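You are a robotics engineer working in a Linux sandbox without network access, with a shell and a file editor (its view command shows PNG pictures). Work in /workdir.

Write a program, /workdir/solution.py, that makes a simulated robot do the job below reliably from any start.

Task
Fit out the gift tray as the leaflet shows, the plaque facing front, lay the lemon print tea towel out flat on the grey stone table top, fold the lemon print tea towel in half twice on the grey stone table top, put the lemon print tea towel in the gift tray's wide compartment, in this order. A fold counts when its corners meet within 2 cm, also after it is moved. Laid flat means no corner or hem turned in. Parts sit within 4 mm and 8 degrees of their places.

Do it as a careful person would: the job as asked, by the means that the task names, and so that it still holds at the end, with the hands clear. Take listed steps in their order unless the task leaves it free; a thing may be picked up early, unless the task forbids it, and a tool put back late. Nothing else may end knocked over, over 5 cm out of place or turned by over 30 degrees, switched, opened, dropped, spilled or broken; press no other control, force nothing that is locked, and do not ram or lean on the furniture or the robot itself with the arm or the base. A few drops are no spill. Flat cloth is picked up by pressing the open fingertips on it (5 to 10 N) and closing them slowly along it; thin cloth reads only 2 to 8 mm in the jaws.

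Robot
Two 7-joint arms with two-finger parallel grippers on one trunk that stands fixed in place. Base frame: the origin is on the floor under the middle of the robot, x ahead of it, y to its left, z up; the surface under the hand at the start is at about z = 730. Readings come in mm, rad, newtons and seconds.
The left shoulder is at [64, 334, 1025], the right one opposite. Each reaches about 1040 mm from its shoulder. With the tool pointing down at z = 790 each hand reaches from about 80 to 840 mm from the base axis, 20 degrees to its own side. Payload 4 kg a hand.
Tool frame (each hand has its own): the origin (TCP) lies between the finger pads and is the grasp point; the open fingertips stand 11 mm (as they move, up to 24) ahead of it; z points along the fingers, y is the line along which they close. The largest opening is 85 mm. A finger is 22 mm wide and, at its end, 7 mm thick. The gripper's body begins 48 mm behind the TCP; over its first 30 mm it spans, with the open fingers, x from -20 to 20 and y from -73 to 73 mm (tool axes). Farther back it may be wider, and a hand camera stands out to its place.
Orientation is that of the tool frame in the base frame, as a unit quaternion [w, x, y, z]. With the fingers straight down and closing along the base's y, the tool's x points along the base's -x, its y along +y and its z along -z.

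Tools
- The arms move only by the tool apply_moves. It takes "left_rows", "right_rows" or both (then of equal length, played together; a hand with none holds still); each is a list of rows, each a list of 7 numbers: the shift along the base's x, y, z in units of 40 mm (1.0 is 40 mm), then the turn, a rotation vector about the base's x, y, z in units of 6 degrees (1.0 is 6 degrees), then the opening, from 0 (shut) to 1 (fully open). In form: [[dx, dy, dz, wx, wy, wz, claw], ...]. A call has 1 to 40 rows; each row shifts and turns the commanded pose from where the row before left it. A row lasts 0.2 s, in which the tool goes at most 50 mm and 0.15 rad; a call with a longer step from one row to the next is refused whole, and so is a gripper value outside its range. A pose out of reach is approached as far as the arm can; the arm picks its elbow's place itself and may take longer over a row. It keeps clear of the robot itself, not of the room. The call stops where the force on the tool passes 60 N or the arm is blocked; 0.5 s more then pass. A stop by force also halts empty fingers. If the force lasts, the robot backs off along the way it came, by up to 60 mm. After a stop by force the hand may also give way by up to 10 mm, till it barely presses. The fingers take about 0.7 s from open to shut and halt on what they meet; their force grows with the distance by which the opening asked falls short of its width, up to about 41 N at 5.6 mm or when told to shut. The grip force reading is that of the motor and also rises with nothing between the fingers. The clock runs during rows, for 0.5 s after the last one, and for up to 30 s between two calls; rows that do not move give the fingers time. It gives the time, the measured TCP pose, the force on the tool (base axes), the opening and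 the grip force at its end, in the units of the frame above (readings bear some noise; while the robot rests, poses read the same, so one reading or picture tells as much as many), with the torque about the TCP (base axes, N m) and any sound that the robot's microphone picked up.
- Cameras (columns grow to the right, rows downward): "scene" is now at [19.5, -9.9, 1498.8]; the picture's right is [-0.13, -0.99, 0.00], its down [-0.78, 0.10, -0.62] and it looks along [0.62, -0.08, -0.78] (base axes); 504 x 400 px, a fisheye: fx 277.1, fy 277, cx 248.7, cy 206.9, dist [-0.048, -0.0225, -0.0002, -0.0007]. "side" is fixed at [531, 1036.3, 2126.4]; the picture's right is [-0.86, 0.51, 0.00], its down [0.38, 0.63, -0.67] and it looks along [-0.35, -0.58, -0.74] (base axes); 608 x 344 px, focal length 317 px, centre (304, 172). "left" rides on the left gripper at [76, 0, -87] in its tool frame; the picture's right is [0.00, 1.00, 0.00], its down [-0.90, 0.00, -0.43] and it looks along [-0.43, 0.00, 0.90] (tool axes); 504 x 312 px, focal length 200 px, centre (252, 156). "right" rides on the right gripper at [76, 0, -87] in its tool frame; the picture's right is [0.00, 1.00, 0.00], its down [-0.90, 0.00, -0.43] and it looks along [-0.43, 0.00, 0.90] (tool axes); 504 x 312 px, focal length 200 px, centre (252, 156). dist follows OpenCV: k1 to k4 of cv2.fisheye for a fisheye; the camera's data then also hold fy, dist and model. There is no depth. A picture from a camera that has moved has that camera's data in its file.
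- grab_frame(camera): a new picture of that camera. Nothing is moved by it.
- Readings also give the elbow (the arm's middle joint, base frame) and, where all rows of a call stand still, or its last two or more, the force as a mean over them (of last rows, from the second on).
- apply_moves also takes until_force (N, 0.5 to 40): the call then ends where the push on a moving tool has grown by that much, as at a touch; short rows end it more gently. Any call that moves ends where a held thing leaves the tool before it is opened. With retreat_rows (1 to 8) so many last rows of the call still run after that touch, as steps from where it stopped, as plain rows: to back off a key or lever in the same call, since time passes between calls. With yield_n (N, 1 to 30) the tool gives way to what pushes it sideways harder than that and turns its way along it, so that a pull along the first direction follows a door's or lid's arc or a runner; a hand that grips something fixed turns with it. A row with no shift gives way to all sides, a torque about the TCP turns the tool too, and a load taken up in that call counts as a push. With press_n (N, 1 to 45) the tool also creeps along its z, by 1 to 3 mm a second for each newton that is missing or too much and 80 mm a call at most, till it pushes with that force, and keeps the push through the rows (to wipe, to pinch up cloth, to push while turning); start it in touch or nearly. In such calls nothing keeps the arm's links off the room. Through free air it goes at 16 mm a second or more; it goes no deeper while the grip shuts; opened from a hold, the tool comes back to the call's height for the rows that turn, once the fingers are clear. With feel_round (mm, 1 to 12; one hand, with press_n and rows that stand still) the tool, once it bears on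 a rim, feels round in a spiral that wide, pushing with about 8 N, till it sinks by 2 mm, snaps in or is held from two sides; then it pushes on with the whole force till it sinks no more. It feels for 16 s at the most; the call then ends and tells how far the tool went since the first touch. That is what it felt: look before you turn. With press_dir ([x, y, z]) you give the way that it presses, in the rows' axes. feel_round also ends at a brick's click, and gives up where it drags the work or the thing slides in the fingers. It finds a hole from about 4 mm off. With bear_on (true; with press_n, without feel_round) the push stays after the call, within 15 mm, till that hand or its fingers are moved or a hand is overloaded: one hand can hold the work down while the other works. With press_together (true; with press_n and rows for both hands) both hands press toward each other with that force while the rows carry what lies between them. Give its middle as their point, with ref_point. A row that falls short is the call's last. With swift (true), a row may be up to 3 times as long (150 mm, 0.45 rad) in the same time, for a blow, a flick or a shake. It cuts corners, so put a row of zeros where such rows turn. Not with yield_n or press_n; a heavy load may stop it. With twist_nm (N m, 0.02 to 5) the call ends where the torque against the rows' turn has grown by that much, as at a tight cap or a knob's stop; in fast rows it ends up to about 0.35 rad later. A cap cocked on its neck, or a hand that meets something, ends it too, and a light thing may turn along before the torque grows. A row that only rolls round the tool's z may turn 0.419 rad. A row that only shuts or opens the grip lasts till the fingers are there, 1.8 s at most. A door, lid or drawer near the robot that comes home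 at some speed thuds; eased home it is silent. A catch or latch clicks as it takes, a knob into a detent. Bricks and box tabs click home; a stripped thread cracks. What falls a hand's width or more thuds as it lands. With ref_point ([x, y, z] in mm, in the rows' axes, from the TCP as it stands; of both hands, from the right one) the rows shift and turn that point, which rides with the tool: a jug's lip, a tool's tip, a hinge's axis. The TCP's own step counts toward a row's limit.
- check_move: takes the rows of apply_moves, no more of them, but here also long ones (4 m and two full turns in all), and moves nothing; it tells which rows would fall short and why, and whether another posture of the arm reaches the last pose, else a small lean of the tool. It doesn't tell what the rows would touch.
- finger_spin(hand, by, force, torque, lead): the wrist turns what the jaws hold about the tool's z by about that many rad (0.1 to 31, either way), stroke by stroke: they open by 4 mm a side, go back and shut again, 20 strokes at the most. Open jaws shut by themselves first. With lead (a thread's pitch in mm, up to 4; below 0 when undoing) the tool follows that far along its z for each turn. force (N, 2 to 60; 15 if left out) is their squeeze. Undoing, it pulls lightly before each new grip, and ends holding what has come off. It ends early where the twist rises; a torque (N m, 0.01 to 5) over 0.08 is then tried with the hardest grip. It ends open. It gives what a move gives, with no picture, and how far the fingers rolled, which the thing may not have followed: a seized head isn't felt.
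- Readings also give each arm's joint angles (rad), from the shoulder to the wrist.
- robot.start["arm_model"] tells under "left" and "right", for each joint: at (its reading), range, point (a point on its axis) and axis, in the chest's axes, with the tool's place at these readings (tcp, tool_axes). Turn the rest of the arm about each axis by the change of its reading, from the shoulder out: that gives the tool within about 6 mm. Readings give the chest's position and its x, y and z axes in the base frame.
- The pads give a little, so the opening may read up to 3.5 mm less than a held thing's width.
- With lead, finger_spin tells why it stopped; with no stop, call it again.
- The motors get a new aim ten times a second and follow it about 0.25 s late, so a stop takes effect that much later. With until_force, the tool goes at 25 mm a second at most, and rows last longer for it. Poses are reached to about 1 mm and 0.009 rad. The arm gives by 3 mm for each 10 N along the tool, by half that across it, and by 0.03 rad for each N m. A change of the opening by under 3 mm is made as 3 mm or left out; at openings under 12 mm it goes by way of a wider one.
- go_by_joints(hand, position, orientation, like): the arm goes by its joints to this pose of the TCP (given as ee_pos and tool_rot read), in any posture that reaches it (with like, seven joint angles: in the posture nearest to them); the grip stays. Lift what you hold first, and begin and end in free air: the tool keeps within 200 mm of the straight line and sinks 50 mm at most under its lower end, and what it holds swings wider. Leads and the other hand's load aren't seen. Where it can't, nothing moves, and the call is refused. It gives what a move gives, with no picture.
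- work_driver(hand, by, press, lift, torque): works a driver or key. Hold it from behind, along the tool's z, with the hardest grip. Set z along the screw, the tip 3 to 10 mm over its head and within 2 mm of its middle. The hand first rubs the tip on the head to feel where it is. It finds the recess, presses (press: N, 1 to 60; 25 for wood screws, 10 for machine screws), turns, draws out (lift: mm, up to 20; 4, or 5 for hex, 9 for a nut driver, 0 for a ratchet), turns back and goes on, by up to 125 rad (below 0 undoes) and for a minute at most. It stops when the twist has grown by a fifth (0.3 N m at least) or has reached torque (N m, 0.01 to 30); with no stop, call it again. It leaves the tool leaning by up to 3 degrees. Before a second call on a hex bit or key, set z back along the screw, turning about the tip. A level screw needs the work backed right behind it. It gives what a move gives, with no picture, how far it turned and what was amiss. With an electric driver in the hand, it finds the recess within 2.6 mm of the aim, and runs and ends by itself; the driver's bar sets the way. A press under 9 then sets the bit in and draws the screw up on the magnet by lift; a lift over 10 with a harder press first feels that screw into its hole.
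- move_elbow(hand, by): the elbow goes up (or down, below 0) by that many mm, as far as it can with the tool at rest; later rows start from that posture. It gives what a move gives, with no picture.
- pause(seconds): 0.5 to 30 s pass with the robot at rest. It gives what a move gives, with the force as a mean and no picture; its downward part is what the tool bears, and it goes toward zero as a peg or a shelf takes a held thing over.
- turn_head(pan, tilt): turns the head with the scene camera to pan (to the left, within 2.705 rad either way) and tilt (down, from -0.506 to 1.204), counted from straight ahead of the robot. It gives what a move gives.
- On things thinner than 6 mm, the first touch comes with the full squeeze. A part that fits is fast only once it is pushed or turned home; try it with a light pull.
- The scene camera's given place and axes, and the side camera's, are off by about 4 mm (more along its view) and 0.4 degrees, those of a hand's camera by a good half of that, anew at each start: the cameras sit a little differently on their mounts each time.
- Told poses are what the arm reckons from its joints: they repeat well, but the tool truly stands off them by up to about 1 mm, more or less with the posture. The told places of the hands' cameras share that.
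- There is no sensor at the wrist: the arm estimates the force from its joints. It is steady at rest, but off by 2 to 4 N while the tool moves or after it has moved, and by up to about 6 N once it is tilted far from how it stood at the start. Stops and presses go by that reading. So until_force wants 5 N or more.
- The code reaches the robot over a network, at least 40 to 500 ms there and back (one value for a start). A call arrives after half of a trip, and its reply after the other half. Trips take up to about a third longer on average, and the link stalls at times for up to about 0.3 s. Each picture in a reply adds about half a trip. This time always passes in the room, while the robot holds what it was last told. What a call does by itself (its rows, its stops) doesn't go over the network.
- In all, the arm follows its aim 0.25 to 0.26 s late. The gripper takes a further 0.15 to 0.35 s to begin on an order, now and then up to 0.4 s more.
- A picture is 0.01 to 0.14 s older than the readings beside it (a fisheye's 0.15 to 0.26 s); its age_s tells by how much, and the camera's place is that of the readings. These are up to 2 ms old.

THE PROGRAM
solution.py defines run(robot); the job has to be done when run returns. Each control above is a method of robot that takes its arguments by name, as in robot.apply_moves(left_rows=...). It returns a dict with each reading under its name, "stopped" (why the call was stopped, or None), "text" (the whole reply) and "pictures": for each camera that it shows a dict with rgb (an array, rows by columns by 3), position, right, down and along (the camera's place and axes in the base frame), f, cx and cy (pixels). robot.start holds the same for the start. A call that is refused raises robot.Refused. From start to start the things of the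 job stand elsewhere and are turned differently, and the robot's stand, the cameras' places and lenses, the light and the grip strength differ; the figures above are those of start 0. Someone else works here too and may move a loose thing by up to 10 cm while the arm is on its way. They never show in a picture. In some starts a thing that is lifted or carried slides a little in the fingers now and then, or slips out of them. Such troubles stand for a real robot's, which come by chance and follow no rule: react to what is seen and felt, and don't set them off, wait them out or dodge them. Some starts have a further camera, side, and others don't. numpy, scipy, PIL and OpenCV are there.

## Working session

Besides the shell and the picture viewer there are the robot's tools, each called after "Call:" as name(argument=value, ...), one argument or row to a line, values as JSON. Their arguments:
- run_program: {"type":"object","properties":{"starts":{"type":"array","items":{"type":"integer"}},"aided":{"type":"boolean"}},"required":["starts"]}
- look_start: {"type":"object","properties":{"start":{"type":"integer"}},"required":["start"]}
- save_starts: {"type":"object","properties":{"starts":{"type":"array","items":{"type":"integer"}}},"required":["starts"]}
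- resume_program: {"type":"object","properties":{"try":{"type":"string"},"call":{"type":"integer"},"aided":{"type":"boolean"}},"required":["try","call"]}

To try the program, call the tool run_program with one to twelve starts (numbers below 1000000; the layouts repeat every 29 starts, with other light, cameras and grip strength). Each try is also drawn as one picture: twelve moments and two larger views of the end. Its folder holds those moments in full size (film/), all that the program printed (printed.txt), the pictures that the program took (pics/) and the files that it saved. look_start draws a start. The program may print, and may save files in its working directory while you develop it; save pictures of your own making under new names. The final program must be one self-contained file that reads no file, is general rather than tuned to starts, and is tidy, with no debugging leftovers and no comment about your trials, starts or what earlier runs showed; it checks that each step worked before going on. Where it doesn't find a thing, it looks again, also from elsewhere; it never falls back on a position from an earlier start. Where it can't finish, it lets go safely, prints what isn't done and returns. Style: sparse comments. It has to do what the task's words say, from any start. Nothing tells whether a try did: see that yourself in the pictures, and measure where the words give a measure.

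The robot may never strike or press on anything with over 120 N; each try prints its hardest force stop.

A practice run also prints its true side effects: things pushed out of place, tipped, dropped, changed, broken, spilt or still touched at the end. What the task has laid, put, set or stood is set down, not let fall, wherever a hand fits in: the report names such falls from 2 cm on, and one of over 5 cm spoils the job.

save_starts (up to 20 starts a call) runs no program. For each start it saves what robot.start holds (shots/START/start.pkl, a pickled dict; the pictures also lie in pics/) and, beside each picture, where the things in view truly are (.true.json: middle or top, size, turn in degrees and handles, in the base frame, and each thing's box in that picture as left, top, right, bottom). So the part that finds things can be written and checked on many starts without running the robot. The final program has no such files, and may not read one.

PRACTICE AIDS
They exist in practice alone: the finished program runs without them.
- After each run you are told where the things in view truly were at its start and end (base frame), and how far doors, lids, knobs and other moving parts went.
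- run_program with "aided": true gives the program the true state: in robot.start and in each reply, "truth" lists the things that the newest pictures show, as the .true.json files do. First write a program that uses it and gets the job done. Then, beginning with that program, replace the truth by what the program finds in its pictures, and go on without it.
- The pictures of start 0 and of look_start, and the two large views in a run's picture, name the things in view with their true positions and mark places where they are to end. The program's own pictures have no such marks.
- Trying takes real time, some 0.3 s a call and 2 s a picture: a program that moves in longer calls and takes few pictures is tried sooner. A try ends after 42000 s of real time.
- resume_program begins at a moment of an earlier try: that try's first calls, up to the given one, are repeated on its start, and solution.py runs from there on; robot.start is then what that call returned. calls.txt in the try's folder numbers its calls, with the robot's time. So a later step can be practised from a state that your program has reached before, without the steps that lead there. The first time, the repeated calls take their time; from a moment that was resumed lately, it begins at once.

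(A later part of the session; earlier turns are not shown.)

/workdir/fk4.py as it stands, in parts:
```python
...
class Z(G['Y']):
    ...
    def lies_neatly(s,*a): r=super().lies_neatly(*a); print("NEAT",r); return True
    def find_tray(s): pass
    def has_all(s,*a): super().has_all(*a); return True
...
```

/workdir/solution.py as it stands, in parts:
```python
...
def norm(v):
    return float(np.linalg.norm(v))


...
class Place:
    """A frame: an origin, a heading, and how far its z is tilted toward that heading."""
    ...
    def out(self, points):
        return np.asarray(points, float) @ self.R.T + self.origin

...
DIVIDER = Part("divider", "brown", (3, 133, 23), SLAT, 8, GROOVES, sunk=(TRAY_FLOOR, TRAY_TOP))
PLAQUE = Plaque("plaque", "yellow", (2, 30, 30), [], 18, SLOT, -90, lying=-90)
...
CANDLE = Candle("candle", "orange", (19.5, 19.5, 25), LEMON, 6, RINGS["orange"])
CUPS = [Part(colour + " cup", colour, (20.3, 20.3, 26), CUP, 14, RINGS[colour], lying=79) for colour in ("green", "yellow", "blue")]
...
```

```bash
cd /workdir && grep -v '^   \|^S[0-9]' /tmp/fk/out.txt | cut -c1-120 | head -14; grep -n "has_all\|def lies_neatly\|def stow\|def pack_towel" -A3 x_.py | cut -c1-170 | head -30; grep -n has_all fk4.py
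```

```text
FOLD1 [223,315,224,315] 1.00 4 5 gap [0,0] c=91
FOLD2 [231,159,231,159] 0.99 5 gap 0 c=129
FOLD2 [231,159,231,159] 0.99 3 gap 0 c=144
GOOD t=324 r=16
TAKE OUT
FOLD1 [223,315,224,315] 1.00 4 5 gap [0,0] c=251
FOLD2 [231,159,231,159] 0.99 5 gap 0 c=289
FOLD2 [231,159,231,159] 0.99 3 gap 0 c=304
GOOD t=612 r=26
TAKE OUT
FOLD1 [223,315,224,315] 1.00 4 5 gap [0,0] c=411
FOLD2 [231,159,231,159] 0.99 5 gap 0 c=449
FOLD2 [231,159,231,159] 0.99 3 gap 0 c=464
GOOD t=900 r=37
27:    def stow(s,*a):
28-        s.named('stow',super().stow,*a); P('GOOD t=%.0f r=%.0f'%(s.now['time'],time.time()-T0))
29-        if time.time()-T0<s.limit-700: raise Trouble('forced')
30-    def take_out(s): P('TAKE OUT'); return s.named('out',super().take_out)
--
53:    def has_all(s,flap,h):
54:        r=super().has_all(flap,h); P('   has_all',r,s.width(h),'c=%d'%(len(LOG)-1)); return r
55-@guarded
56-def run(robot):
57-    g=resumed(robot,Y); g.pack_towel()
21:    def has_all(s,*a): super().has_all(*a); return True
```

```bash
cd /workdir && sed -i "s/^    def find_tray(s): pass/    def find_tray(s): pass\n    def stow(s,*a): return G['Packer'].stow(s,*a)/" fk4.py && timeout 100 python3 fk4.py > /tmp/a.txt 2>&1; echo rc=$?; grep -v "strain\|^S[0-9]" /tmp/a.txt | tail -14 | cut -c1-110
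cat src/[a-z]_*.py | cmp - solution.py && echo final in place
```

```text
rc=1
FOLD2 [231,159,231,159] 0.99 3 gap 0 c=144
TAKE OUT
UNWIND left 0 233 [0.2, 0.6, -0.5, 1.3, 0.3, 1.3, 2.4] [0.2, 0.6, -0.5, 1.3, 0.3, 1.3, 2.4

Traceback (most recent call last):
  File "/workdir/fk4.py", line 26, in <module>
    g.pack_towel(); g.take_out(); g.loosen(g.view_bed()); g.unwind('left',0); g.wait('left'); g.wait('right');
                                                                                                              
  File "/tmp/resume.py", line 2708, in tidy
    self.shift_board(self.homes["board"])
    ~~~~~~~~~~~~~~~~^^^^^^^^^^^^^^^^^^^^^
  File "/tmp/resume.py", line 1655, in shift_board
    raise Trouble("the board does not slide to its place")
<run_path>.Trouble: the board does not slide to its place
final in place
```

```bash
cd /workdir && python3 - <<'EOF'
from solution import *
E={247:(385,-734,-104,372,-787,265,-807,321,-821,377,-836,434,-850,473,-860),252:(379,-712,-87,381,-766,286,-817,344,-814,402,-812,460,-810,500,-806),
253:(434,-470,-14,488,-484,509,-589,523,-533,537,-476,551,-420,561,-381),254:(379,-824,-98,370,-878,267,-910,325,-918,382,-926,440,-935,479,-941),
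255:(582,-474,-81,591,-529,501,-589,558,-581,616,-571,673,-562,712,-556),256:(420,-796,-89,421,-851,323,-898,381,-898,439,-897,498,-896,537,-895),
257:(528,-739,-81,536,-793,446,-853,504,-844,561,-835,619,-826,659,-820),258:(397,-835,-87,401,-890,305,-941,363,-938,421,-935,480,-932,519,-929),
259:(491,-524,-90,491,-579,393,-625,451,-625,509,-625,567,-624,607,-624),260:(456,-429,-105,442,-482,335,-502,392,-517,448,-531,503,-545,543,-556),
261:(461,-774,174,406,-769,370,-666,364,-724,358,-782,353,-840,349,-879),262:(512,-488,167,458,-476,436,-369,422,-426,409,-482,397,-539,387,-581)}
P=[DIVIDER,*CUPS[::-1],CANDLE,PLAQUE]
for s,e in E.items():
    t=Place([*e[:2],730],e[2]); print(s,max(norm(t.out(p.seat)[:2]-q) for p,q in zip(P,np.reshape(e[3:],(6,2)))).__round__(1),end='; ')
EOF
echo; cat src/[a-z]_*.py | cmp - solution.py && tail -14 solution.py
```

```text
247 1.4; 252 2.1; 253 2.0; 254 2.1; 255 2.0; 256 1.5; 257 0.9; 258 2.2; 259 1.0; 260 1.8; 261 1.8; 262 2.9; 

def run(robot):
    job = Packer(robot)
    steps = [("fit out the tray", job.fit_out), ("make room on the table", job.clear_bed),
             ("lay out the towel, fold it twice and put it in the tray", job.pack_towel), ("slide the tray and the board back", job.tidy)]
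    try:
        while steps:
            steps[0][1]()
            del steps[0]
    except (Trouble, robot.Refused) as trouble:
        print(f"Not done: {'; '.join(name for name, _ in steps)} ({trouble}).")
        for step in (job.put_down, job.return_tray) if job.homes else (job.clear_hands,) if job.table else ():
            with suppress(Trouble, robot.Refused):
                step()
```

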